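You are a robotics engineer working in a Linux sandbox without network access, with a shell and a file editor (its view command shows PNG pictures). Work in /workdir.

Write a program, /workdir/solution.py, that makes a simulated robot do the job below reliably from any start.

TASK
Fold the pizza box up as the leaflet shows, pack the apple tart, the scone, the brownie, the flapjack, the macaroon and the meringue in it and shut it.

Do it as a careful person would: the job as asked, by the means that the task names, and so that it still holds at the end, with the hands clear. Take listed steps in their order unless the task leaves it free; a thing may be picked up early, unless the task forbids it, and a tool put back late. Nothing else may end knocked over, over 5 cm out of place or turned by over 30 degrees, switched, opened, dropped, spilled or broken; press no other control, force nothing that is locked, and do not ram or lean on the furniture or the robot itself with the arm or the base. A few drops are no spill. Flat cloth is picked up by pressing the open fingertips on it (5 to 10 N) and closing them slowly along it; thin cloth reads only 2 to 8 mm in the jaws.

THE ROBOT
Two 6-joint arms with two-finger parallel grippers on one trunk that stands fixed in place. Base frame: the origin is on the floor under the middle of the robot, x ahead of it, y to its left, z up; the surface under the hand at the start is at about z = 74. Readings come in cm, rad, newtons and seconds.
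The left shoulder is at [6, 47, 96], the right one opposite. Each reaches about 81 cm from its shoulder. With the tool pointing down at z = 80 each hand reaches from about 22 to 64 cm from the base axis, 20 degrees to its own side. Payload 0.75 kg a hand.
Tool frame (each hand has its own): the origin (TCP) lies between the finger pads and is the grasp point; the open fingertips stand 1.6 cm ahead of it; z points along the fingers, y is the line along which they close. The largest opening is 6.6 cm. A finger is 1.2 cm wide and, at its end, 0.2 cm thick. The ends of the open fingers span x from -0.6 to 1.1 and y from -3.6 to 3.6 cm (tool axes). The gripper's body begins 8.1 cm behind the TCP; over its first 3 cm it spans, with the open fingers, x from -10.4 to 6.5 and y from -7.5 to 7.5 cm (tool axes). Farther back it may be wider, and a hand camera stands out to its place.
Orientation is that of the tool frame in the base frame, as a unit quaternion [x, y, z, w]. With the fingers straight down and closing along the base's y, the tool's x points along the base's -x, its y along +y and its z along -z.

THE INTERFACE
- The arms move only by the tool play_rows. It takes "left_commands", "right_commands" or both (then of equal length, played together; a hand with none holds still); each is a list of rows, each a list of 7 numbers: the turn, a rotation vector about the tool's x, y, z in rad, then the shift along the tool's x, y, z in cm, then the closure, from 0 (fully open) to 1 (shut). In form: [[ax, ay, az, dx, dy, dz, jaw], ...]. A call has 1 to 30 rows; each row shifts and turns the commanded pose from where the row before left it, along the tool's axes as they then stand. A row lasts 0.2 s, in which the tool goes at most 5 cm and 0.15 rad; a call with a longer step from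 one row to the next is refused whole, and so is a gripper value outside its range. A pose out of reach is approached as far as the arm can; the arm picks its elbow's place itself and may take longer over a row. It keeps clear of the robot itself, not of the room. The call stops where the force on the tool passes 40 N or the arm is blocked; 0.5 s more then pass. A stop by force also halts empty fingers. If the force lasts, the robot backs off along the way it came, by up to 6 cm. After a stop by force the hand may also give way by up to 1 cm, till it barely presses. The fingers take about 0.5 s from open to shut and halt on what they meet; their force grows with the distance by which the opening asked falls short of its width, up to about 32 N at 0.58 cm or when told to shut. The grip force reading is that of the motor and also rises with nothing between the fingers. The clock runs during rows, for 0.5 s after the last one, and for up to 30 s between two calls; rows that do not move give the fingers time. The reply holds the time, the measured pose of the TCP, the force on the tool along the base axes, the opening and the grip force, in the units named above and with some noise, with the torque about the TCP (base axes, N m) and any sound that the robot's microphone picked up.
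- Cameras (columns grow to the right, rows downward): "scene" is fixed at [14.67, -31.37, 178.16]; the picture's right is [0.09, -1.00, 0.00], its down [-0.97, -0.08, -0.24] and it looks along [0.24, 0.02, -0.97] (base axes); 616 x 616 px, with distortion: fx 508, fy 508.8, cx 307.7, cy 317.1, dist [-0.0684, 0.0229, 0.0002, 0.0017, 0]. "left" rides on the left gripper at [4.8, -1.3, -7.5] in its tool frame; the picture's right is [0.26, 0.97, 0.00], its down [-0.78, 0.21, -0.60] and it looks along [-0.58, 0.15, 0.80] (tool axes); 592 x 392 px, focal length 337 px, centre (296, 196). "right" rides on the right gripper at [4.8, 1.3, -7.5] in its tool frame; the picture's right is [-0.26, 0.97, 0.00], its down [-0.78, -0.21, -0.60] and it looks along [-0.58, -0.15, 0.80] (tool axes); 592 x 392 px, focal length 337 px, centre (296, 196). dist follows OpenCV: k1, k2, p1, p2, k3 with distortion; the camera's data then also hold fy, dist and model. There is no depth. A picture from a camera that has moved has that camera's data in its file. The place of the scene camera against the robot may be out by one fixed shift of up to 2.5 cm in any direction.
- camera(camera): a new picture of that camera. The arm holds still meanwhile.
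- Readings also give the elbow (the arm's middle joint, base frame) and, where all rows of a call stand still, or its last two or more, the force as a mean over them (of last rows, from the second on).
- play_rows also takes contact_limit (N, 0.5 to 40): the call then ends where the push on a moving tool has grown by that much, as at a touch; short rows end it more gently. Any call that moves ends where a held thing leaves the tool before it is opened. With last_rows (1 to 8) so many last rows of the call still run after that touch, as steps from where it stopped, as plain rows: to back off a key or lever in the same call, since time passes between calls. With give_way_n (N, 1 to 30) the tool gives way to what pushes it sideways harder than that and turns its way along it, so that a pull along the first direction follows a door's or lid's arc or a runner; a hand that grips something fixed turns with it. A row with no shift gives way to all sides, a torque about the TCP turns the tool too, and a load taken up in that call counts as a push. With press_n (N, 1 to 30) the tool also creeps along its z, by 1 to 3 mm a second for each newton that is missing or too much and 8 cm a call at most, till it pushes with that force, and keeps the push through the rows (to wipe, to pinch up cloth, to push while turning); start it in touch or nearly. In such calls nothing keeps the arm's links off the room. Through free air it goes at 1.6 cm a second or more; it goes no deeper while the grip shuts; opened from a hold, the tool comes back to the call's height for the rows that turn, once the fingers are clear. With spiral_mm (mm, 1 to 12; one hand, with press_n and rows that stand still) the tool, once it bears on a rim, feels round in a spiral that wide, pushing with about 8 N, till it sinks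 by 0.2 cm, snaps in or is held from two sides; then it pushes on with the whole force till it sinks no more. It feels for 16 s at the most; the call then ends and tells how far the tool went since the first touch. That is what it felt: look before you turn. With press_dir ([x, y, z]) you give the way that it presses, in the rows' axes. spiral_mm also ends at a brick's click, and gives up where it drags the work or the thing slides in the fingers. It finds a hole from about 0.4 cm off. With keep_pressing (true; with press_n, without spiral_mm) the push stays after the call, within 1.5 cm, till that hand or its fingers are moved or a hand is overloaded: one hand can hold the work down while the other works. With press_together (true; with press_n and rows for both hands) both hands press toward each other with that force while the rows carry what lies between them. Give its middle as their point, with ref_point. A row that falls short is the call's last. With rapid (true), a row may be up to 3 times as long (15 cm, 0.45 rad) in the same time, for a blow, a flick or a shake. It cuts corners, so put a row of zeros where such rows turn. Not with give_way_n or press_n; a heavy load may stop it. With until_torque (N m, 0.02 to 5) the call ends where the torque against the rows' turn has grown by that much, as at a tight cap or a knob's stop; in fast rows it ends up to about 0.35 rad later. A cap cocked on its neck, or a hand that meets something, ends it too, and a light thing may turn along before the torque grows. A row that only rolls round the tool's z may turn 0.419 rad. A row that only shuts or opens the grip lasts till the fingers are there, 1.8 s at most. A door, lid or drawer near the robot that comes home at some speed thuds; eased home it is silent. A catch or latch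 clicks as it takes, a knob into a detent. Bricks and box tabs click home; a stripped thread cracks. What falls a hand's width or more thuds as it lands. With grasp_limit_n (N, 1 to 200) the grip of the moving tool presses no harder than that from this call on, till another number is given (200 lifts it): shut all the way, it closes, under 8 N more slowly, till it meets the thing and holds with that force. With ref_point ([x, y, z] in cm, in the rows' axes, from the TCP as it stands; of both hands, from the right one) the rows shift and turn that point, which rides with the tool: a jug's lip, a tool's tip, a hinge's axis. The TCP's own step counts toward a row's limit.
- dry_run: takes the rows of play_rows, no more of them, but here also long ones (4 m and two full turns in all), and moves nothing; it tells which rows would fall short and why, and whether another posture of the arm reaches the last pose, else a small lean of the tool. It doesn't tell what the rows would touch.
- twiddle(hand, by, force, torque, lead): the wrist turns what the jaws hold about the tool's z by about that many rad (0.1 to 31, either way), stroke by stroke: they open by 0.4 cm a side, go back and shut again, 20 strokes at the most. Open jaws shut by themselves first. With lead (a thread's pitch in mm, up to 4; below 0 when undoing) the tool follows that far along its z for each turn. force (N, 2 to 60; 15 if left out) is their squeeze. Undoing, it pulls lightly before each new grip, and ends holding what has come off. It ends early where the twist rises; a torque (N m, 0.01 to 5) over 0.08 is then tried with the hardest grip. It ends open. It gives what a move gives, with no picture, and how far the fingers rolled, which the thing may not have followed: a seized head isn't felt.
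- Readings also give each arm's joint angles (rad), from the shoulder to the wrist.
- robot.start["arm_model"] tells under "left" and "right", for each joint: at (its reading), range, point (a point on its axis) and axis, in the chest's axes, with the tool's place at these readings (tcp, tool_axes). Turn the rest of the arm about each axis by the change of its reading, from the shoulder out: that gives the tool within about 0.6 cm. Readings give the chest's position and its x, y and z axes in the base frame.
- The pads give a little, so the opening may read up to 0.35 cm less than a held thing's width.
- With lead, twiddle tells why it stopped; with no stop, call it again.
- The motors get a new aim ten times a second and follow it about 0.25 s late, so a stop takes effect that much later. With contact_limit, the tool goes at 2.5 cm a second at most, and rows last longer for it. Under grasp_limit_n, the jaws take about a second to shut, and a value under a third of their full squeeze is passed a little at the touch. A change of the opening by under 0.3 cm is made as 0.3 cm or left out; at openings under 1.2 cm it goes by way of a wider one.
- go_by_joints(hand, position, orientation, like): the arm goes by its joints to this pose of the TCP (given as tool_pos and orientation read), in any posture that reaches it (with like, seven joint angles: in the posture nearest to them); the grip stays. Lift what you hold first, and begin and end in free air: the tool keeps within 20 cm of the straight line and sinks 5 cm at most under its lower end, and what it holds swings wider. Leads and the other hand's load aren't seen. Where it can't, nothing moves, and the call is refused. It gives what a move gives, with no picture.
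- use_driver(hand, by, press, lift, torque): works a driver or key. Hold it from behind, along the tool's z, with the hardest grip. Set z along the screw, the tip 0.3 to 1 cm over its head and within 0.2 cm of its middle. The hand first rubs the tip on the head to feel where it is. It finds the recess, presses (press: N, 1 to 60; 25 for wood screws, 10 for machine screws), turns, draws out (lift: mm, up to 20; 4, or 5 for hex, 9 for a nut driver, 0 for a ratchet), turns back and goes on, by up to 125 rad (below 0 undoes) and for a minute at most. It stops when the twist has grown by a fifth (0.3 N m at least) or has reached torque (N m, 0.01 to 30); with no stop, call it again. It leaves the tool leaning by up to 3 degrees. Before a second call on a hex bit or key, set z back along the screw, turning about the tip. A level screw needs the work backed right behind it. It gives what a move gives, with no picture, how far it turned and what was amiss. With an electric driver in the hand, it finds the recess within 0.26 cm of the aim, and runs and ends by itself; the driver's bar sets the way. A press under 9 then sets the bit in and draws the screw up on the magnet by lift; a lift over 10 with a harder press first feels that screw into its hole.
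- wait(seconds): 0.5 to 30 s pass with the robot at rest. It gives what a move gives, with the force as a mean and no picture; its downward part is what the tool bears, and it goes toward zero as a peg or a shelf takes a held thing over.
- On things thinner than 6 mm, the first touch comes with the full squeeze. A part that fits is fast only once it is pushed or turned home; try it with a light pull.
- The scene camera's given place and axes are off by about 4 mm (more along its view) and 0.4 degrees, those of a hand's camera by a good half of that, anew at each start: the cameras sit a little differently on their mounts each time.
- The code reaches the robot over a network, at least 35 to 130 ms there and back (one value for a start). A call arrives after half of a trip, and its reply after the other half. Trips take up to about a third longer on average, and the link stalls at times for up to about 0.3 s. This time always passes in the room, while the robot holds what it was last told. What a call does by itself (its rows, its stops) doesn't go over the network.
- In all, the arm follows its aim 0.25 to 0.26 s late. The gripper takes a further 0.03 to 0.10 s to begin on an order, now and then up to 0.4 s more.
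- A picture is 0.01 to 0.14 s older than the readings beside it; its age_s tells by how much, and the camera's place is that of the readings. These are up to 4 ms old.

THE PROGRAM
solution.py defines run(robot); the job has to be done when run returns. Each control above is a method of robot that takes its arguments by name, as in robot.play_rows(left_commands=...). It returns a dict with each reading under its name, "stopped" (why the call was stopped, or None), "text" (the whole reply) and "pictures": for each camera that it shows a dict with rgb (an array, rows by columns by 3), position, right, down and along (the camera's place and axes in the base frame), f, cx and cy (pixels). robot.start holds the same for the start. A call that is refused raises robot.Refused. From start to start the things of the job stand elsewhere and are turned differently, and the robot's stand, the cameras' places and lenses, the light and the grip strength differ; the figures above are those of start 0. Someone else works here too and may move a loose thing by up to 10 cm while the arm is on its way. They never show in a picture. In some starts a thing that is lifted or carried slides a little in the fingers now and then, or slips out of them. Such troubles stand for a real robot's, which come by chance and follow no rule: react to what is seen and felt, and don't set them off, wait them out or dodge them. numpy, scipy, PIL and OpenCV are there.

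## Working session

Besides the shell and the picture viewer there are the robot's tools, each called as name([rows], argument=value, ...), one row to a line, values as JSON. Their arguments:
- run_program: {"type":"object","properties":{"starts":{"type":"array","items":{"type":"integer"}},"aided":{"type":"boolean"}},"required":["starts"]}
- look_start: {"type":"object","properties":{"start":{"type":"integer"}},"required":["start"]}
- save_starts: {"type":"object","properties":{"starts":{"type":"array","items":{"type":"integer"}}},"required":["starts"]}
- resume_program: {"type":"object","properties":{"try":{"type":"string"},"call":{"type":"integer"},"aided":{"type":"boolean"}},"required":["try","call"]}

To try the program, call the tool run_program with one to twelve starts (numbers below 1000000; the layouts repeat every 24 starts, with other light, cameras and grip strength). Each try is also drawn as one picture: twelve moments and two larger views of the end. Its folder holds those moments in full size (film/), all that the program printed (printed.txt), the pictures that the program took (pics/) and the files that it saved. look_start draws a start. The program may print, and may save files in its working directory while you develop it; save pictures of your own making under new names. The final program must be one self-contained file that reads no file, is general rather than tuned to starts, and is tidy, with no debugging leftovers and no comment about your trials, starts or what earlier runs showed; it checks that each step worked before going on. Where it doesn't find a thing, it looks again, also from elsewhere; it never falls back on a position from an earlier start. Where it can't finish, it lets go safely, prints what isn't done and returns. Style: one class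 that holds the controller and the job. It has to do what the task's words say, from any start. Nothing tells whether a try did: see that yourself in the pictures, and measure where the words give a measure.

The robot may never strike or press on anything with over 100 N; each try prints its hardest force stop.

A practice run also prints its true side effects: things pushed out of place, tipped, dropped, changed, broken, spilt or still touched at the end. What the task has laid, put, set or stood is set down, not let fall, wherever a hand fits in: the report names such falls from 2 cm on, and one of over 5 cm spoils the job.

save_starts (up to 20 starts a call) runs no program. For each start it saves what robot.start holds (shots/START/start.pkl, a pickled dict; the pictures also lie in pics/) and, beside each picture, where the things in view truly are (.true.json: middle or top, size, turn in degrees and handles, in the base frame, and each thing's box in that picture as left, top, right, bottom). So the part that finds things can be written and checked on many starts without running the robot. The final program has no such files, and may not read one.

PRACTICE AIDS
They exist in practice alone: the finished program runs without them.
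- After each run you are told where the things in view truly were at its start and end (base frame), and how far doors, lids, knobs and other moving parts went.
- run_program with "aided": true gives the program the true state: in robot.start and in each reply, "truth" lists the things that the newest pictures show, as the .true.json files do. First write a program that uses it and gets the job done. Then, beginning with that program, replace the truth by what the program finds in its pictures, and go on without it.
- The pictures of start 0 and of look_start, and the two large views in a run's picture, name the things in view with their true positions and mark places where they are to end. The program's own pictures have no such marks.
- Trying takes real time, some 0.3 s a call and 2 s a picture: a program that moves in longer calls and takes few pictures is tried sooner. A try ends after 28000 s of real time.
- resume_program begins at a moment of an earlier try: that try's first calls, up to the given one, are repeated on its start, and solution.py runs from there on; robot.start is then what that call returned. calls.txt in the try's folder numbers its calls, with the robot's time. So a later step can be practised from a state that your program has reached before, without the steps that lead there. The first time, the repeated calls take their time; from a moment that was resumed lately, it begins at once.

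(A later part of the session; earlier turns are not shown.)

```bash
cd /workdir; cat src/c_see.py
```

```text
    # ---------------------------------------------------------------- seeing the box

    def at(self, x, y, z=0.0):
        return self.centre + turn(UP, self.yaw) @ vec(x, y, z)

    def on_box(self, point):
        return (point - self.centre) @ turn(UP, self.yaw)

    def camera_pose(self, q, hand, errors):
        (place, axes), mount = true_pose(q, hand, errors), self.mount[hand]
        return {"place": place + axes @ (mount.place + errors[11:14]), "axes": axes @ spin(errors[14:]) @ mount.axes}

    def view(self, camera):
        view = pinhole(self.robot.camera(camera=camera)["pictures"][camera])
        if camera == "scene":
            return self.without_arms(view._replace(**self.scene_pose))
        return view._replace(**self.camera_pose(self.joints(camera), camera, self.errors[camera]))

    def without_arms(self, view):
        """The picture with what the arms hide left out."""
        hidden = np.zeros(view.colours.shape[:2], np.uint8)
        for hand in HANDS:
            for ball in arm_balls(self.joints(hand) + self.errors[hand][:6], hand):
                radius = ball[3] * view.f / ((ball[:3] - view.place) @ view.axes[:, 2])
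                cv2.circle(hidden, view.pixels(ball[:3]).astype(int).tolist(), int(radius), 1, -1)
        view.colours[hidden > 0] = math.nan
        return view

    def view_of(self, focus, axes, hand, height):
        """A picture of a point, taken with the hand's axes as given and the fingertips this high; None if out of reach."""
        sight = axes @ unit(vec(-0.4, -0.1 * mirror(hand), 0.9))
        camera = axes @ self.mount[hand].place
        place = focus - camera - sight * (TABLE + height + TIP + camera[2] - focus[2]) / -sight[2]
        q = self.posture(place, axes, hand)
        if joint_margin(q) < 0.12 or q[2] < 0.35 or q[4] < 0.2 or place[0] < 26:
            return None
        self.travel(place, axes, hand, opening=OPEN, floor=min(height, self.headroom()))
        self.pause(0.5)
        return self.view(hand)

    def overviews(self):
        """Pictures of the whole table from the right hand's camera."""
        for focus in (vec(x, y, TABLE) for y in (0, -18, -40, 8, -9, -29) for x in (38, 54, 27)):
            roll, height = turn(UP, heading(focus - shoulder("right"))), max(24, self.headroom())
            tries = (self.view_of(focus, roll @ turn(Y, -lean) @ DOWN, "right", height) for lean in (-12, 0, 12, 24))
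            yield from itertools.islice(filter(None, tries), 1)

    def headroom(self):
        """The height over the table at which the TCP passes over the box."""
        frames = panel_frames(self.angles)
        return max(9.5, self.folded(frames, np.arange(len(RIM_PANEL)), RIM_PLACE)[:, 2].max() + 4)

    def card_distance(self, view, frames, pixels):
        """How far from the camera the rays through these pixels meet the folded card."""
        rays, nearest = view.rays(pixels), np.full(len(pixels), np.inf)
        for name, (axes, shift) in frames.items():
            start, way, (corners, _, normals) = (view.place - shift) @ axes, rays @ axes, EDGES[name]
            for face in (0, CARD):
                distance = (face - start[2]) / np.where(np.abs(way[:, 2]) < 1e-6, 1e-6, way[:, 2])
                inside = ((start + way * distance[:, None]) @ normals.T <= np.sum(corners * normals, axis=1)).all(axis=1)
                nearest = np.where(inside & (distance > 0), np.minimum(nearest, distance), nearest)
        return nearest

    def folded(self, frames, which, points, shifted=True):
        axes, shifts = (np.array(part)[RIM_PANEL[which]] for part in zip(*frames.values()))
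        return np.einsum("nij,nj->ni", axes, points) + shifts * shifted

    def outline(self, view, angles):
        """The rim points that show as edges: their numbers, flat places, pixels and normals, and which have the table behind them."""
        frames, every = panel_frames(angles), np.arange(len(RIM_PANEL))
        places = self.folded(frames, every, RIM_PLACE)
        pixels = view.pixels(places)
        along, outward, face = (view.pixels(places + self.folded(frames, every, way, False)) - pixels for way in
                                (0.1 * np.cross(RIM_NORMAL, UP), 0.1 * RIM_NORMAL, np.tile(CARD * UP, (len(every), 1))))
        normals = along[:, ::-1] * (1, -1) / (np.linalg.norm(along, axis=1, keepdims=True) + 1e-9)
        normals *= np.where(np.sum(normals * outward, axis=1, keepdims=True) < 0, -1, 1)
        upper = np.sum(normals * face, axis=1, keepdims=True) > 0
        pixels, distance = pixels + upper * face, np.linalg.norm(places - view.place, axis=1)
        size = vec(*view.colours.shape[1::-1])
        which = np.flatnonzero((np.abs(pixels - size / 2) < size / 2 - 4).all(axis=1))
        step = normals[which] * view.f / distance[which, None]
        before, behind, beyond = (self.card_distance(view, frames, pixels[which] + step * cm) - distance[which]
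                                  for cm in (-0.06, 0.1, 0.45))
        shown = (before > -1) & (behind > 1.2) & (beyond > 1.2)
        which = which[shown]
        return (which, RIM_PLACE[which] + upper[which] * CARD * UP, pixels[which], normals[which],
                np.isinf(behind[shown]) & np.isinf(beyond[shown]))

    def edge_layers(self, view):
        """How yellow and how bright each pixel is; what the black fingers hide is left out."""
        red, green, blue = np.moveaxis(view.colours, -1, 0)
        layers = np.dstack([1.7 * green - blue - 0.7 * red, (red + green) / 2])
        dark = ((red < np.nanpercentile(red, 85) - 1.05) & (layers[..., 0] < np.nanpercentile(layers[..., 0], 85))).astype(np.uint8)
        fingers = cv2.dilate(cv2.morphologyEx(dark, cv2.MORPH_OPEN, np.ones((9, 9), np.uint8)), np.ones((9, 9), np.uint8))
        layers[fingers > 0] = math.nan
        return layers

    def edge_strength(self, layers, pixels, normals, on_table, reach):
        """How much of an edge there is at each whole pixel from -reach to reach along the normals."""
        steps = np.arange(-reach - 2, reach + 3)[None, :, None]
        profile = np.mean([sample(layers, (pixels + side * normals[:, ::-1] * (1, -1))[:, None] + steps * normals[:, None])
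                           for side in (-2, 0, 2)], axis=0)
        drop = (profile[:, :-4] + profile[:, 1:-3] - profile[:, 3:-1] - profile[:, 4:]) / 2
        return np.where(on_table[:, None], drop[..., 0] / 0.15, np.abs(drop[..., 1]) / 0.3)

    def fit_box(self, view, pivot, pose, angles, free, doubt, reaches, unknown=()):
        """Moves the box and the free creases till the model's edges lie on those of the picture.

        pose is the box's (axes, origin); it tips about the pivot. doubt is how far off the pose (cm, degrees) and each
        free crease may be. Panels that hang on an unknown crease are left out."""
        layers, change = self.edge_layers(view), np.zeros(len(doubt))

        def changed(by):
            tip = spin(np.radians(vec(*by[3:5], 0)))
            return ((tip @ turn(UP, by[5]) @ pose[0], pivot + tip @ (pose[1] + by[:3] - pivot)),
                    {**angles, **{name: angles[name] + more for name, more in zip(free, by[6:])}})

        def offsets(by):
            to_pose, to_angles = changed(by)
            moved = view.seen_from(*to_pose).pixels(self.folded(panel_frames(to_angles), which, places))
            return np.sum((moved - pixels) * normals, axis=1)

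        for reach in reaches:
            now_pose, now_angles = changed(change)
            which, places, pixels, normals, on_table = self.outline(view.seen_from(*now_pose), now_angles)
            if len(which) < 20:
                return Fit(pose, angles, 0.0, *np.zeros((3, 0)))
            strength = self.edge_strength(layers, pixels, normals, on_table, reach)
            clear = np.isfinite(strength[:, reach]) & ~hanging_on(unknown)[RIM_PANEL[which]]
            strength = np.nan_to_num(strength)
            best = np.argmax(strength[:, 1:-1] * (1 - 0.4 * np.linspace(-1, 1, 2 * reach - 1) ** 2), axis=1) + 1
            before, peak, after = (strength[np.arange(len(best)), best + side] for side in (-1, 0, 1))
            found = best - reach + np.clip((after - before) / np.maximum(4 * peak - 2 * before - 2 * after, 1e-3), -1, 1)
            weight = np.clip((peak - 0.25) / 0.35, 0, 1) * clear * np.where(on_table | (reach < 10), 1, 0.1)
            here = offsets(change)
            slopes = np.column_stack([(offsets(change + 0.01 * one) - here) / 0.01 for one in np.eye(len(doubt))])
            step = np.zeros(len(doubt))
            for scale in np.geomspace(reach, max(reach / 6, 0.8), 6):
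                robust = weight / (1 + ((found - here - slopes @ step) / scale) ** 2) / (4 * scale ** 2 + 4)
                step = np.linalg.solve(slopes.T @ (slopes * robust[:, None]) + np.diag(doubt ** -2.0),
                                       slopes.T @ (robust * (found - here)) - change / doubt ** 2)
            change += step
        matched = clear & (peak > 0.35) & (np.abs(found - here - slopes @ step) < 1.6)
        self._debug = pixels, normals, on_table, clear, matched, found - here - slopes @ step, which
        pose, angles = changed(change)
        return Fit(pose, angles, np.sum(matched & on_table) / (np.sum(clear & on_table) + 12),
                   self.folded(panel_frames(angles), which, places)[matched],
                   (pixels + found[:, None] * normals)[matched], normals[matched])

    def agreement(self, view, layers, angles):
        """How well the picture bears out the edges that the box would show with these crease angles."""
        _, _, pixels, normals, on_table = self.outline(view, angles)
        strength = self.edge_strength(layers, pixels, normals, on_table, 3) * (1 - np.linspace(-0.7, 0.7, 7) ** 2)
        return float(np.nansum(np.clip(strength.max(axis=1), 0, 0.8) - 0.3))

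    def read_box(self, view, focus, free):
        """The box's exact pose, and the angles of the free creases within their ranges, from a picture of a hand's camera."""
        layers, angles, doubt = self.edge_layers(view), self.angles, vec(0.25, 0.25, 0.08, 0.15, 0.15, 0.6, *[5] * len(free))
        pose = self.fit_box(view, focus, (turn(UP, self.yaw), self.centre), angles, [], doubt[:6], (10, 6, 4), free).pose
        for name, (least, most) in [*free.items()] * min(len(free), 2):
            tries = [{**angles, name: angle} for angle in np.arange(least, most + 1, 3.0)]
            angles = max(tries, key=lambda one: self.agreement(view.seen_from(*pose), layers, one))
        return self.fit_box(view, focus, pose, angles, list(free), doubt, (6, 4, 4))

    def look(self, x, y, facing, free=(), height=17, slant=np.eye(3), steady=False):
        """Measures the box anew, looking at its point (x, y) along the heading facing (in its own frame) or from elsewhere.

        A steady box has just been found or is held: the scene camera is not asked, and fewer edges will do."""
        missed, located = 0, steady
        for lean, more, higher in itertools.product((0, 15, 30), (0, 180, 45, -45, 90, -90), (0, 6)):
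            if not located:
                located = self.find_box(unknown=free, park=missed > 1)
            focus, ahead = self.at(x, y), turn(UP, self.yaw + facing + more) @ X
            axes = turn(np.cross(unit(focus - shoulder("right")), UP), lean) @ slant @ turn(UP, heading(ahead)) @ DOWN
            view = self.view_of(focus - 4 * ahead, axes, "right", height + higher)
            if view is None:
                continue
            fit = self.read_box(view, focus, dict(free))
            if self.accept(view, fit, focus, free, missed + 4 * steady):
                self.adopt(fit)
                return fit.quality
            missed, located = missed + 1, steady
            if missed > 7:
                break
        raise Unfinished("the box could not be made out")

    def accept(self, view, fit, focus, free, missed):
        return fit.quality > 0.5 - 0.04 * missed

    def search_box(self, view, angles, unknown, radius, turned):
        """Finds the box in a picture of the scene camera, within radius cm and turned degrees of where it was."""
        cell, half = 0.5, 84
        steps = np.arange(-round(radius / cell) - half, round(radius / cell) + half + 1) * cell
        ground = self.centre + np.stack([*np.meshgrid(steps, steps, indexing="ij"), np.zeros((len(steps),) * 2)], axis=-1)
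        yellow = sample(self.edge_layers(view)[..., 0], view.pixels(ground))
        table = np.nanpercentile(yellow[np.abs(ground[..., 0] - 48) < 24], 30)
        card = np.nan_to_num(np.clip((yellow - table) / 0.2, 0, 1), nan=0.3)
        seen = view.seen_from(turn(UP, self.yaw), self.centre)
        which, _, pixels, normals, on_table = self.outline(seen, angles)
        used = on_table & ~hanging_on(unknown)[RIM_PANEL[which]]
        rays = [seen.rays((pixels + side * normals * seen.f / np.linalg.norm(seen.place))[used]) for side in (-0.8, 0.8)]
        inside, outside = (seen.place - way * seen.place[2] / way[:, 2:] for way in rays)
        found = []
        for yaw in self.yaw + np.arange(-turned, turned + 1, 3):
            pattern = np.zeros((2 * half + 1, 2 * half + 1), np.float32)
            for points, sign in ((inside, 1), (outside, -1)):
                cells = np.clip(np.round((points @ turn(UP, yaw).T)[:, :2] / cell).astype(int), -half, half) + half
                np.add.at(pattern, tuple(cells.T), sign)
            scores = cv2.matchTemplate(card, pattern, cv2.TM_CCORR)
            found.append((scores.max(), yaw, *ground[half:, half:][np.unravel_index(scores.argmax(), scores.shape)]))
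        _, yaw, *centre = max(found)
        doubt = vec(1, 1, 0.01 if self.scene_pose else 1, 0.02, 0.02, 3)
        return self.fit_box(view, vec(*centre), (turn(UP, yaw), vec(*centre)), angles, [], doubt, (8, 5, 4), unknown)

    def adopt(self, fit):
        self.centre, self.yaw, self.angles = vec(*fit.pose[1][:2], TABLE), heading(fit.pose[0][:, 0]), fit.angles

    def find_box(self, guesses=({},), unknown=(), park=True, by_hand=True):
        """Looks for the box with the scene camera, in whichever of the guessed shapes fits best; returns the picture and the fit.

        Panels that hang on an unknown crease are left out. Where the box is not made out, the arms go out of the way,
        the search widens and at last the right hand's camera is asked."""
        def views():
            for attempt in range(0 if not park else 1 if self.scene_pose else 2, 5):
                for hand in HANDS if attempt else ():
                    self.park(hand, -1 if attempt == 3 else 0)
                yield attempt, self.view("scene")
            if by_hand:
                yield from ((2, view) for view in self.overviews())

        unknown = [*unknown, *(ear for ear in EARS if self.angles[PANELS[ear].parent] > 5)]
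        for attempt, view in views():
            bounds = ((5, 12), (13, 45), (40, 75 if self.scene_pose else 180))[min(attempt, 2)]
            fits = (self.search_box(view, {**self.angles, **guess}, unknown, *bounds) for guess in guesses)
            fit = max(fits, key=lambda fit: self.agreement(view.seen_from(*fit.pose), self.edge_layers(view), fit.angles))
            if self.located(view, fit, unknown, attempt):
                self.adopt(fit)
                return view, fit
        raise Unfinished("the box was not found")

    def located(self, view, fit, unknown, attempt):
        return fit.quality > (0.55, 0.4, 0.4, 0.33, 0.28)[attempt] and len(fit.points) > 50

    def sight_box(self, view, hand, count):
        """The box's edges in the picture of an arm that has been measured by only so many others."""
        doubt = vec(1.5, 1.5, 0.7, 4, 4, 5) / min(1 + count, 3)
        return max((self.fit_box(view, self.fingertip(0, hand), (turn(UP, self.yaw), self.centre + off), self.angles, [], doubt,
                                 (40, 24, 12, 6, 4, 4)) for off in ([0 * X] if count else NEAR)), key=lambda fit: fit.quality)

    def calibrate(self, hand, wanted, foci, sight):
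        """Learns how far an arm and its camera are from their readings, from pictures of known things at these foci."""
        sightings, missed = [], 0

        def misfit(unknown):
            errors, (x, y, yaw) = unknown[:-3] * ARM_DOUBT, unknown[-3:]
            pose = turn(UP, self.yaw + yaw), self.centre + vec(x, y, 0)
            gaps = [np.sum((self.mount[hand]._replace(**self.camera_pose(q, hand, errors)).seen_from(*pose).pixels(fit.points)
                            - fit.pixels) * fit.normals, axis=1) for q, fit in sightings]
            return np.concatenate([*(np.arcsinh(gap) / 2 for gap in gaps), unknown[:-3], unknown[-3:] / (2 if hand == "right" else 0.01)])

        for number in range(600):
            focus = self.at(*foci[number % len(foci)])
            roll = heading(focus - shoulder(hand)) + wrap(137.5 * number, 250)
            lean = turn(turn(UP, 97 * number) @ X, (0, 25, 12)[number % 3])
            view = self.view_of(focus, lean @ turn(UP, roll) @ DOWN, hand, (24, 15, 20, 13)[number % 4] if sightings else 26)
            if view is None:
                continue
            fit = sight(view, hand, len(sightings))
            self.tell(f"calibrate {number} quality {fit.quality:.2f} n {len(fit.points)}", hand)
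            if fit.quality < 0.55:
                missed += 1
                if missed > 10:
                    break
                if missed % 3 == 0 and hand == "right":
                    self.find_box()
                    sightings = []
                continue
            sightings.append((self.joints(hand), fit))
            unknown = np.concatenate([self.errors[hand] / ARM_DOUBT, np.zeros(3)])
            unknown = optimize.least_squares(misfit, unknown).x
            self.errors[hand] = unknown[:-3] * ARM_DOUBT
            self.centre, self.yaw = self.centre + vec(*unknown[-3:-1], 0), self.yaw + unknown[-1]
            if len(sightings) == wanted:
                return
        if len(sightings) < 3:
            raise Unfinished(f"the {hand} hand's camera made out too little")

    def take_bearings(self):
        """Finds the flat blank and measures the right arm and the scene camera against it, while it lies still."""
        self.find_box()
        for _ in range(4):
            before = self.centre, self.yaw
            self.calibrate("right", 8, ((0, 12), (0, -14), (8, 14), (-8, -12), (8, -12), (-8, 14), (0, 30)), self.sight_box)
            centre, yaw = self.centre, self.yaw
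            view, fit = self.find_box(by_hand=False)
            if np.linalg.norm(self.centre - before[0]) < 0.3 and abs(wrap(self.yaw - before[1])) < 0.6:
                seen = view.seen_from(*fit.pose)
                self.scene_pose = {"place": centre + turn(UP, yaw) @ seen.place, "axes": turn(UP, yaw) @ seen.axes}
                self.centre, self.yaw = centre, yaw
                return
        raise Unfinished("the blank does not lie still")
```

```bash
cd /workdir; cat src/d_fold.py
```

```text
    # ---------------------------------------------------------------- moves that fold card

    def crease(self, name):
        """A point of a panel's crease on the table, the way out along the flat panel, and the panel's width."""
        (x, y), out, width = PANELS[name].crease, PANELS[name].out, PANELS[name].width
        self.origin = vec(x, y, 0)
        return self.at(x, y), turn(UP, self.yaw + out) @ X, width

    def stance(self, hinge, out, least, most, leans=(0, 8, -8, 16, -16, 24, -24)):
        """The hand's axes across a crease that keep the joints off their limits while it rolls from least to most.

        Also tells which finger is the outer one, how far the tip's corner hangs down and how far the roll can go."""
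        axis, best = np.cross(out, UP), None
        for lean, outer in itertools.product(leans, (1, -1)):
            axes = np.column_stack([np.cross(UP, outer * out), outer * out, -UP]) @ turn(Y, lean)
            q, worst, reached = None, 0.25, least
            for roll in np.linspace(least, most, 16):
                rolled = turn(axis, roll) @ axes
                q = self.posture(hinge + 2 * rolled[:, 1] * outer - 0.5 * rolled[:, 2], rolled, near=q)
                if joint_margin(q) < 0.1:
                    break
                worst, reached = min(worst, joint_margin(q), abs(q[4]) - 0.08), roll
            score = reached / 50 + worst - abs(lean) * 1e-3
            if best is None or score > best[0]:
                best = score, axes, outer, max(0.6 * axes[2, 0], -1.1 * axes[2, 0]), reached
        return best[1:]

    def finger_aim(self, tip, axes, finger, opening, push=0.0, closing=None):
        """The waypoint that puts one fingertip (or with 0 their middle) at tip."""
        return aim(tip - axes @ vec(0, finger * opening / 2, TIP), axes, opening if closing is None else closing, push)

    def persist(self, *waypoints, hand="right", **options):
        """A loaded move that goes on where it is cut short only because the card has shifted in the jaws."""
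        for _ in range(4):
            if self.move(*waypoints, hand=hand, loaded=True, **options):
                return True
            if "left the tool" not in (self.reading["stopped"] or ""):
                break
            place, axes = self.pose(hand)
            gaps = [np.linalg.norm(w[0] - place) + 5 * np.linalg.norm(rotvec(axes.T @ w[1])) for w in waypoints]
            waypoints = waypoints[int(np.argmin(gaps)):]
        return False

    def pivot(self, out, finger, push, roll=0.0, opening=None, closing=None, slide=0.0, gain=0.7, rate=2.5, **options):
        """Rolls the hand and changes its opening about a fingertip that presses with the given push.

        With closing the jaws are told to close without the hand making up for it."""
        bias, now, tip = self.feel(), self.opening(), self.fingertip(finger)
        _, axes, felt = self.goal["right"]
        to = now if opening is None else opening
        count, way = math.ceil(max(abs(roll) / rate, abs(to - now) / 0.4, 1)), []
        for part in np.arange(1, count + 1) / count:
            goal = self.finger_aim(tip + out * slide * part, turn(np.cross(out, UP), roll * part) @ axes, finger,
                                   now + (to - now) * part, felt + (push - felt) * gain * min(1, 2 * part))
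            way.append(aim(*goal[:2], closing if opening is None else goal[2], goal[3]))
        return self.move(*way, way[-1], way[-1], loaded=True, bias=bias, swing=8, **options)

    def overloaded(self):
        return "force" in (self.reading["stopped"] or "")

    def bearing(self, out):
        """Where the table's push on the fingertips acts: from -0.5 at the inner tip to 0.5 at the outer one."""
        force, moment = self.force(), np.array(self.reading["right_moment"])
        return (100 * moment @ np.cross(out, UP) - TIP * force @ out) / max(force[2], 5.0) / self.opening()

    def held_angle(self, hinge, out, width, outer):
        """The angle at which the outer finger holds a panel: by its edge or, once it leans past the finger, by its face."""
        tip, across = self.fingertip(outer) - hinge - UP * CARD / 2, outer * self.pose()[1][:, 1]
        if tip @ across < 0:
            return math.degrees(math.atan2(tip[2], tip @ out)) - 1.5
        return math.degrees(math.atan2(across[2], across @ out) + math.acos(min((tip @ across + 0.33) / width, 1)))

    def prise(self, name, angle, to=100, width=None):
        """Raises a flat or low panel: one fingertip pins the card behind the crease, the other lifts the panel's edge."""
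        hinge, out, own_width = self.crease(name)
        axes, outer, heel, most = self.stance(hinge, out, -8, 48)
        width = width or own_width
        reach = width * cosd(angle)
        wide, axes = min(OPEN, reach + 1.9), turn(np.cross(out, UP), -7) @ axes

        def grasp(rolled):
            stage = 2 * angle + 1.25 * rolled
            down, squeeze = np.interp(stage, (16, 40, 70), (28, 21, 16)), np.interp(stage, (14, 24, 36, 56), (19, 15, 10, 6))
            return -down * UP - min(0.42 * down, 0.65 * squeeze * cosd(rolled)) * out, float(squeeze)

        tip = hinge + out * (reach + min(0.8, (OPEN - reach) / 2))
        above = self.finger_aim(tip + UP * (heel + 0.8), axes, outer, wide)
        self.travel(above[0] + UP * (1 + width * sind(angle)), axes, opening=wide, floor=self.headroom())
        self.settle(*above[:2])
        self.shift(-0.7 * UP, step=0.5)
        (push, pinch), rolled = grasp(0), -2
        self.pivot(out, outer, -8 * UP, gain=1)
        light = push * (0.35, 0.35, 0.85)
        self.pivot(out, outer, light, gain=0.85, roll=1.5)
        for _ in range(14):
            self.tell(f'level {math.degrees(math.asin(outer*self.pose()[1][2,1])):.1f} b {self.bearing(out):.2f}')
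            level = self.bearing(out) < 0.25 and self.force()[2] > 8
            if level or self.overloaded() or abs((self.fingertip(outer) - tip) @ out) > 1.5:
                break
            self.pivot(out, outer, light, roll=0.7 + angle / 50)
        for force, limit in ((light, 7), (push, pinch)):
            if level and not self.overloaded():
                self.pivot(out, -outer, force, closing=min(reach - 0.3, self.opening() - 0.8), grasp_limit_n=limit)
        self.tell(f'pinch b {self.bearing(out):.2f}')
        hinge = hinge + out * ((self.fingertip(outer) - hinge) @ out - reach + 0.12)
        while level and rolled < most - 1 and not self.overloaded() and (self.reading["right_gripper_force"] > 2.5 or angle > 15):
            missing = to - self.held_angle(hinge, out, width, outer)
            if missing < 2.5:
                break
            roll = min(np.interp(rolled + angle, (0, 8, 25), (1.5, 3, 6)), most - rolled, max(missing / 1.5, 2))
            rolled += roll
            push, pinch = grasp(rolled)
            self.pivot(out, -outer, push, roll=roll, closing=self.opening() - np.clip(0.07 * missing, 0.35, 0.8), grasp_limit_n=pinch)
            self.tell(f'rolled {rolled:.0f} held {self.held_angle(hinge, out, width, outer):.0f}')
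        self.pivot(out, -outer, -8 * UP, closing=min(OPEN, self.opening() + 0.8))
        self.pivot(out, -outer, -8 * UP, roll=min(0, 6 - rolled), opening=OPEN, rate=7, grasp_limit_n=200)
        self.shift(0.4 * out + UP * (2.5 + width * sind(angle + 20)), step=1.5)
        self.tell('off')

    def pin(self, hinge, out, inset, stance, over):
        """Comes down astride a crease and presses the inner fingertip on the card that far behind it."""
        axes, outer, heel, _ = stance
        tip = hinge - inset * out + UP * (CARD + heel)
        above = self.finger_aim(tip + UP * (over + 0.8), axes, -outer, OPEN)
        self.travel(above[0] + UP, axes, opening=OPEN, floor=self.headroom())
        self.settle(*above[:2])
        self.move(self.finger_aim(tip + 0.4 * UP, axes, -outer, OPEN), self.finger_aim(tip, axes, -outer, OPEN, 5), step=0.8)
        self.pivot(out, -outer, -18 * UP - 3 * out, gain=0.9)

    def fold_over(self, name, angle, to, lean=45, width=None, rise=0.0):
        """Folds a half-raised panel by closing the jaws on it, with one fingertip pinning the card behind its crease.

        rise is how high over that crease the panel's own begins."""
        hinge, out, own_width = self.crease(name)
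        stance = _, outer, _, lean = self.stance(hinge, out, -3, lean)
        width = width or own_width
        inset = min(OPEN - 0.75 - max(width * cosd(angle), 0) - rise / 2, width + 0.3 - 1.5 * rise)

        def gap(fold, roll):
            if fold < 90 + roll:
                return width * cosd(fold - roll) + CARD / 2 * sind(fold - roll) + (rise - CARD / 2) * sind(roll) + inset * cosd(roll)
            return (inset * sind(fold) + CARD / 2 * (1 + cosd(fold)) - rise * cosd(fold)) / sind(fold - roll)

        def farthest(fold):
            return min(fold, lean + math.degrees(math.acos(max((0.3 - inset * cosd(lean)) / width, -1))))

        roomy = inset > 0.7 * width
        to = farthest(to if roomy else min(to, 130))
        self.pin(hinge, out, inset, stance, rise + width * sind(angle))
        self.tell(f'down inset {inset:.1f} to {to:.0f} lean {lean:.0f}')
        push, upright = -22 * UP - 2 * out, min(to, 90 + lean)
        for third in (1, 2, 3):
            self.pivot(out, -outer, push, roll=lean / 3, rate=5, grasp_limit_n=20,
                       opening=min(OPEN, gap(angle + (upright - angle) * third / 3, lean * third / 3)))
        if to > upright:
            self.pivot(out, -outer, push, opening=gap(to, lean))
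        for _ in range(2 * roomy):
            inset, held = (hinge - self.fingertip(-outer)) @ out, self.held_angle(hinge + rise * UP, out, width, outer)
            self.tell(f'fold {to:.0f} held {held:.0f}')
            if gap(held, lean) - gap(farthest(to), lean) > 0.12 and not self.overloaded():
                self.pivot(out, -outer, push, opening=self.opening() + gap(farthest(to), lean) - gap(held, lean))
        self.pause(1.5)
        self.tell('folded')
        self.pivot(out, -outer, push / 2, roll=-lean / 2, opening=min(OPEN, inset + 2.2), rate=7, grasp_limit_n=200)
        self.pivot(out, -outer, push / 3, roll=-lean / 2, opening=OPEN, rate=7)
        self.shift(UP * (width + 1.5), step=1.5)
        self.tell('off')

    def slide_box(self, name, x, y, yaw):
        """Takes a standing side by its faces and slides the box to a place, turning it only once it is well on its way."""
        hinge, out, width = self.crease(name)
        along, wide = (1.0, 3.2) if self.packed else (4.0, 4.2)
        hinge, lean = hinge + turn(UP, self.yaw) @ Y * along, self.angles[name] - 90
        rolled = turn(np.cross(out, UP), lean)
        axes = rolled @ self.stance(hinge, out, lean, 0)[0]
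        above, astride = (self.finger_aim(hinge + rolled @ UP * radius, axes, 0, wide) for radius in (width + 1, width - 2.1))
        self.travel(*above[:2], opening=wide, floor=self.headroom())
        if self.move(astride, step=1.5, contact_limit=20):
            self.tell('astride')
            self.grip(0, grasp_limit_n=200)
        self.tell('gripped')
        place, change, goal, way = astride[0], wrap(yaw - self.yaw), vec(x, y, TABLE), []
        for shifted, turned in ((0.3, 0), (0.6, 0.15), (0.85, 0.45), (1, 0.75), (1, 1)):
            spun = turn(UP, change * turned)
            way.append(aim(self.centre + (goal - self.centre) * shifted + spun @ (place - self.centre), spun @ axes, 0))
        if 0.1 < self.opening() < 0.6:
            self.persist(*way, step=1.0, swing=2.5)
        self.tell('carried')
        now, now_axes = self.pose()
        spun = turn(UP, heading(now_axes[:, 1]) - heading(axes[:, 1]))
        self.centre = vec(*(now + spun @ (self.centre - place))[:2], TABLE)
        self.yaw += heading(spun[:, 0])
        self.move(*[aim(now, now_axes, 2.4)] * 2, aim(now + 5 * UP, now_axes), loaded=True, step=1.5)

    def swing_ear(self, name, to):
        """Takes an ear by its faces and swings it in about its upright crease, pressing the box down so that it stays.

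        Where its lower edge could catch, on the back wall's edge or in a tab's slot, its end is raised instead."""
        side, end = (1 if "right" in name else -1), (1 if "back" in name else -1)
        self.origin = vec(9.65 * side, 9.82 * end, 0)
        box, lean, angle = turn(UP, self.yaw), min(self.angles[PANELS[name].parent], 90), self.angles[name]
        up = box @ vec(side * cosd(lean), 0, sind(lean))
        hinge, along = self.at(*PANELS[name].crease, CARD / 2), box @ Y * end

        def holding(fold, opening, finger, height=2.9, force=0.0, raised=0.0):
            reach = turn(up, fold * side * end) @ along
            axes = turn(np.cross(reach, up), raised) @ np.column_stack([finger * reach, np.cross(-up, finger * reach), -up])
            return self.finger_aim(hinge + axes @ vec(4.2 * finger - 0.25, 0, -height), axes, 0, opening, force)

        def margin(finger):
            middle = self.posture(*holding((angle + to) / 2, 0, finger)[:2])
            return min(joint_margin(self.posture(*holding(fold, 0, finger)[:2], near=middle)) for fold in folds)

        def swinging(fold):
            part = pressed(fold)
            return holding(fold, 0, finger, 2.9 - sunk * part, 9 * part, 3 if end > 0 else 3 * (1 - part))

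        def pressed(fold):
            return float(np.interp(fold + 7 if end > 0 else abs(fold - 92), (15, 34), (0, 1)))

        folds, rest, sunk = np.linspace(angle, to, 24), 0.65 * (to - 21), 0.2 * (end > 0)
        finger = max((1, -1), key=margin)
        self.travel(*holding(angle, 3, finger, 6)[:2], opening=3, floor=self.headroom())
        self.move(holding(angle, 3, finger), step=1.5)
        self.tell('astride')
        self.grip(0, grasp_limit_n=200)
        self.tell('gripped')
        for chunk in ([angle], *np.array_split(folds[1:], 5), [to] * 8, *np.array_split(np.linspace(to, rest, 11)[1:], 2)):
            self.persist(*map(swinging, chunk))
            sunk = float(np.clip(sunk + 0.025 * (9 - self.force()[2]) * (pressed(chunk[-1]) == 1), -0.1, 0.7))
            self.tell(f'ear {chunk[-1]:.0f} {sunk:.2f}')
        self.move(*[holding(rest, 2.5, finger)] * 3, holding(rest, 2.5, finger, 6.5), loaded=True, step=1.5)
        self.tell('off')

    def crease_wall_top(self, pinch):
        """Creases the narrow wall top: with the front wall pinned, the outer fingertip drags the standing inner wall up."""
        hinge, out, _ = self.crease("wall top")
        stance = _, outer, _, _ = self.stance(hinge, out, -8, 16)
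        slope = self.angles["wall top"] + self.angles["inner wall"]
        inset = min(OPEN - 1.0 - PANELS["inner wall"].width * cosd(slope), 1.8)
        self.pin(hinge, out, inset, stance, 0.7 + PANELS["inner wall"].width * sind(slope))
        self.tell(f'down inset {inset:.1f}')
        self.pivot(out, -outer, -20 * UP - 4 * out, roll=-1, opening=inset + 2.4, grasp_limit_n=12)
        self.pivot(out, -outer, -20 * UP - 4 * out, roll=-3, opening=inset + 1.0)
        push, first = -29 * (UP + 0.27 * out), None
        for squeeze, most in ((pinch, 13), (pinch + 2, 8)):
            self.pivot(out, -outer, push, gain=0.9)
            self.pivot(out, -outer, push, closing=self.opening() - 0.8, grasp_limit_n=15)
            first, rolled = first or self.opening(), 0
            self.tell('pinched')
            while rolled < most and first - self.opening() < 0.5 and not self.overloaded():
                rolled += 2.2
                self.pivot(out, -outer, push, roll=2.2, closing=self.opening() - 0.8, grasp_limit_n=squeeze)
                self.tell(f'lift {rolled:.0f}')
            if most < 13 or first - self.opening() > 0.5 or self.overloaded() or (hinge - self.fingertip(-outer)) @ out < inset - 0.7:
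                break
            for _ in range(2):
                self.pivot(out, -outer, -22 * UP - 2 * out, roll=-rolled / 2, opening=inset + 1.5, grasp_limit_n=20)
            self.pivot(out, -outer, push, opening=inset + 1.0)
        self.pivot(out, -outer, -8 * UP, roll=4 - rolled, opening=4.5, grasp_limit_n=200)
        self.shift(7 * UP, step=1.5)
        self.tell('off')

    def roll_in(self):
        """Drags the front wall upright by the foot of the inner wall, rolls that down over the ears and pushes its tabs home.

        The box slides along under the hand: only the friction that the fingertip's push gives it holds the wall up.
        The hand leans along the wall, so that its body can bear on the wall top while the jaws hold the tabs over their slots."""
        hinge, out, _ = self.crease("front wall")
        axes, outer, heel, _ = self.stance(hinge - 3 * out, out, -27, 8, leans=(31,))
        hinge = hinge + 6.5 * unit(axes[:, 0] * (1, 1, 0))

        def leading(inward, height, opening=5.0, roll=27, push=0.0):
            return self.finger_aim(hinge - inward * out + UP * (height + heel), turn(np.cross(out, UP), -roll) @ axes, -outer, opening, push)

        folded, shift = panel_frames(self.angles)["inner wall"]
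        _, inward, height = folded @ vec(0, -19.1, 0) + shift - vec(*PANELS["front wall"].crease, 0)
        above, lower = leading(inward - 1.2, height + 2.0), float(np.clip(6.6 - height, 0, 0.5))
        self.travel(above[0] + UP, above[1], opening=5.0, floor=self.headroom())
        self.settle(*above[:2])
        self.move(leading(inward, height - 0.2), step=0.5, grasp_limit_n=25)
        self.tell('on')
        for inward, height, opening, roll, push in ROLL_IN:
            for _ in range(4 if height < 4.5 else 1):
                self.persist(leading(inward, height - lower * np.interp(height, (4.7, 6), (0, 1)), opening, roll, push), step=0.4)
                self.tell(f'lever {inward} {height}')
                jammed = self.overloaded() or self.force()[2] > 6 + push
                if not jammed:
                    break
                self.move(aim(self.pose()[0] + 0.35 * UP, self.pose()[1]), loaded=True)     # a dragged ear springs back
                self.tell('relieve')
            if jammed and self.fingertip(-outer)[2] > TABLE + heel + height + 1.1:
                break
        else:
            self.push_tabs_home(out, outer, TABLE + heel, leading(0, 0, roll=-8)[1])
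        self.centre = self.centre - out * max((hinge - self.fingertip(outer)) @ out, 0)
        self.pivot(out, 0, -5 * UP, closing=OPEN, gain=1, grasp_limit_n=200)
        self.tell('open')
        self.shift(6 * UP)
        self.tell('off')

    def push_tabs_home(self, out, outer, floor, axes):
        """With the hand astride the rolled wall: squeezes the tabs over their slots and bears down till they click."""
        clicks = self.clicks
        for _ in range(6):
            self.grip(0, grasp_limit_n=25)
            self.tell('pinch')
            self.pivot(out, 0, -2 * UP, roll=-8, closing=0)         # lifts the tabs where they drag on the base
            self.tell('rocked')
            if self.opening() < 1.05:
                break
            tip = self.fingertip(outer)
            self.persist(self.finger_aim(tip, self.pose()[1], outer, 2.3),
                         self.finger_aim(vec(*tip[:2], floor + 1.5), axes, outer, 2.3, 2), step=0.4)
            self.tell('lower')
        for force, roll in BEARING:
            if self.clicks < clicks + 2 and self.fingertip(0)[2] > floor + 0.4 and not self.overloaded():
                self.pivot(out, 0, -force * UP, roll=roll, closing=0, gain=0.9, grasp_limit_n=8)
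                self.tell(f'bear {force}')

    def seat_front(self):
        """Presses on the wall top with both fingertips till the tabs are home in their slots."""
        hinge, out, _ = self.crease("front wall")
        axes, _, heel, _ = self.stance(hinge, np.cross(UP, out), -3, 3)
        top = hinge - 0.4 * out + UP * (5.5 + heel) - 0.25 * axes[:, 0]
        above = self.finger_aim(top + UP, axes, 0, OPEN)
        self.travel(*above[:2], opening=OPEN, floor=self.headroom())
        self.settle(*above[:2])
        self.move(self.finger_aim(top, axes, 0, OPEN, 4), step=0.4)
        for force in (10, 18, 26, 31, 31):
            if not self.overloaded():
                self.pivot(out, 0, -force * UP, gain=0.9)
                self.tell(f'press {force}')
        self.pivot(out, 0, -3 * UP, gain=1)
        self.shift(4 * UP)
        self.tell('off')

    # ---------------------------------------------------------------- the steps of the leaflet

    def look_along(self, name, free=(), standing=False):
        """Looks along a crease, with the hand turned as it works there; at a standing panel a little from inside."""
        hinge, out, _ = self.crease(name)
        facing = heading(-self.stance(hinge, out, -8, 48)[0][:, 0]) - self.yaw
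        self.look(*self.on_box(hinge if standing else hinge + 2 * out)[:2], facing, free, slant=turn(np.cross(out, UP), 24 * standing))

    def stand_up(self, name, least, fold, lean=45):
        """Creases a panel so far that it stays at an angle of least or more by itself."""
        self.look_along(name)
        for _ in range(10):
            angle = self.angles[name]
            if angle >= least:
                return
            if angle < 33:
                self.prise(name, max(angle, 0), to=min(fold, 105))
                self.look_along(name, {name: (0, 72)})
            else:
                self.fold_over(name, angle, fold, lean)
                fold, least = (fold + 3, least - 2) if angle > 0.8 * least else (fold, least)
                self.look_along(name, {name: (24, 99)}, standing=True)
        raise Unfinished(f"the {name} does not stay up")

    def move_box(self, side, x, y, yaw, within=2.0):
        """Slides the box to a place unless it is near it; tells whether it had to."""
        for attempt in range(5):
            if np.linalg.norm(self.centre[:2] - (x, y)) < within and abs(wrap(self.yaw - yaw)) < 2 + within:
                return attempt > 0
            if not attempt:
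                self.find_box()
            self.slide_box(side, x, y, yaw)
            self.find_box()
        raise Unfinished("the box could not be slid into reach")

    def fold_sides(self):
        first, second = SIDES if self.centre[0] > 43 else SIDES[::-1]
        self.stand_up(first, 90, 160)
        self.move_box(first, *WORK_PLACE)
        self.stand_up(second, 90, 160)

    def fold_ears(self, end, least, fold):
        for side in ("right", "left"):
            name = f"{side} {end} ear"
            x, y = PANELS[name].crease
            for attempt in range(5):
                self.move_box("right side", *WORK_PLACE, within=6)
                self.look(x, y, 180, {name: (-54, 102), f"{side} side": (78, 96)})
                self.angles[f"{side} side"] = min(self.angles[f"{side} side"], 91)
                if self.angles[name] > least - 3 * attempt:
                    break
                self.swing_ear(name, fold + 3 * attempt)
            else:
                raise Unfinished(f"the {name} does not stay folded")

    def crease_front(self):
        """Creases the inner wall, the wall top and the front wall in turn."""
        self.look_along("front wall")
        for attempt in range(7):
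            if self.angles["inner wall"] > 39 - attempt:
                break
            self.prise("inner wall", max(self.angles["inner wall"], 0), to=88)
            self.look_along("front wall", {"inner wall": (0, 57)})
        else:
            raise Unfinished("the inner wall could not be raised")
        for attempt in range(11):
            wall, slope = self.angles["front wall"], self.angles["wall top"] + self.angles["inner wall"]
            if wall > 33:
                return
            if wall > 10 or (slope > 84 and attempt):
                self.prise("front wall", max(wall, 0), to=92, width=5.3)
                self.look_along("front wall", {"front wall": (0, 54), "inner wall": (12 if wall > 10 else -15, 60)})
                continue
            if slope > 64 and attempt:
                self.fold_over("wall top", slope, 146 + 6 * attempt, width=4.9, rise=WALL_TOP)
            else:
                self.crease_wall_top(min(18 + attempt, 22))
            self.angles["wall top"] = 48.0
            self.look_along("front wall", {"inner wall": (-39, 60)})
        raise Unfinished("the front wall could not be raised")

    def lock_front(self):
        """Rolls the front wall and the inner wall over the ears and seats the tabs."""
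        rolled, sprung = dict.fromkeys(FRONT, 90.0), dict(zip(FRONT, (50.0, 50.0, 44.0)))
        clicks, seated = self.clicks, False
        for attempt in range(11):
            if self.angles["front wall"] < 80:
                if self.move_box("right side", *WORK_PLACE, within=7):
                    self.look_along("front wall")
                for _ in range(1 if attempt else 2):
                    self.fold_over("front wall", self.angles["front wall"], 102, lean=30, width=5.1)
                    self.angles.update(sprung)
                self.look_along("front wall", {"front wall": (42, 60), "inner wall": (32, 56)})
                clicks, seated = self.clicks, False
                self.roll_in()
            elif self.clicks < clicks + 2 or not seated:
                self.look_along("front wall")
                self.seat_front()
                seated = True
            else:
                self.angles.update({name: 90.0 for name in (*SIDES, "right front ear", "left front ear")})
                return
            self.find_box(guesses=(rolled, sprung))
            if self.angles["front wall"] < 80:
                self.look_along("front wall", {"front wall": (39, 63)})
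        raise Unfinished("the front wall is not locked")

    def fold_box(self):
        """Does the leaflet's steps up to those that shut the box."""
        self.fold_sides()
        self.fold_ears("front", 82, 156)
        self.crease_front()
        self.lock_front()
        self.fold_ears("back", 84, 158)
        for name, least, fold, lean in (("right wing", 90, 158, 45), ("left wing", 90, 158, 45), ("flap", 62, 124, 35)):
            self.move_box("right side", *WORK_PLACE, within=6)
            self.stand_up(name, least, fold, lean)
```

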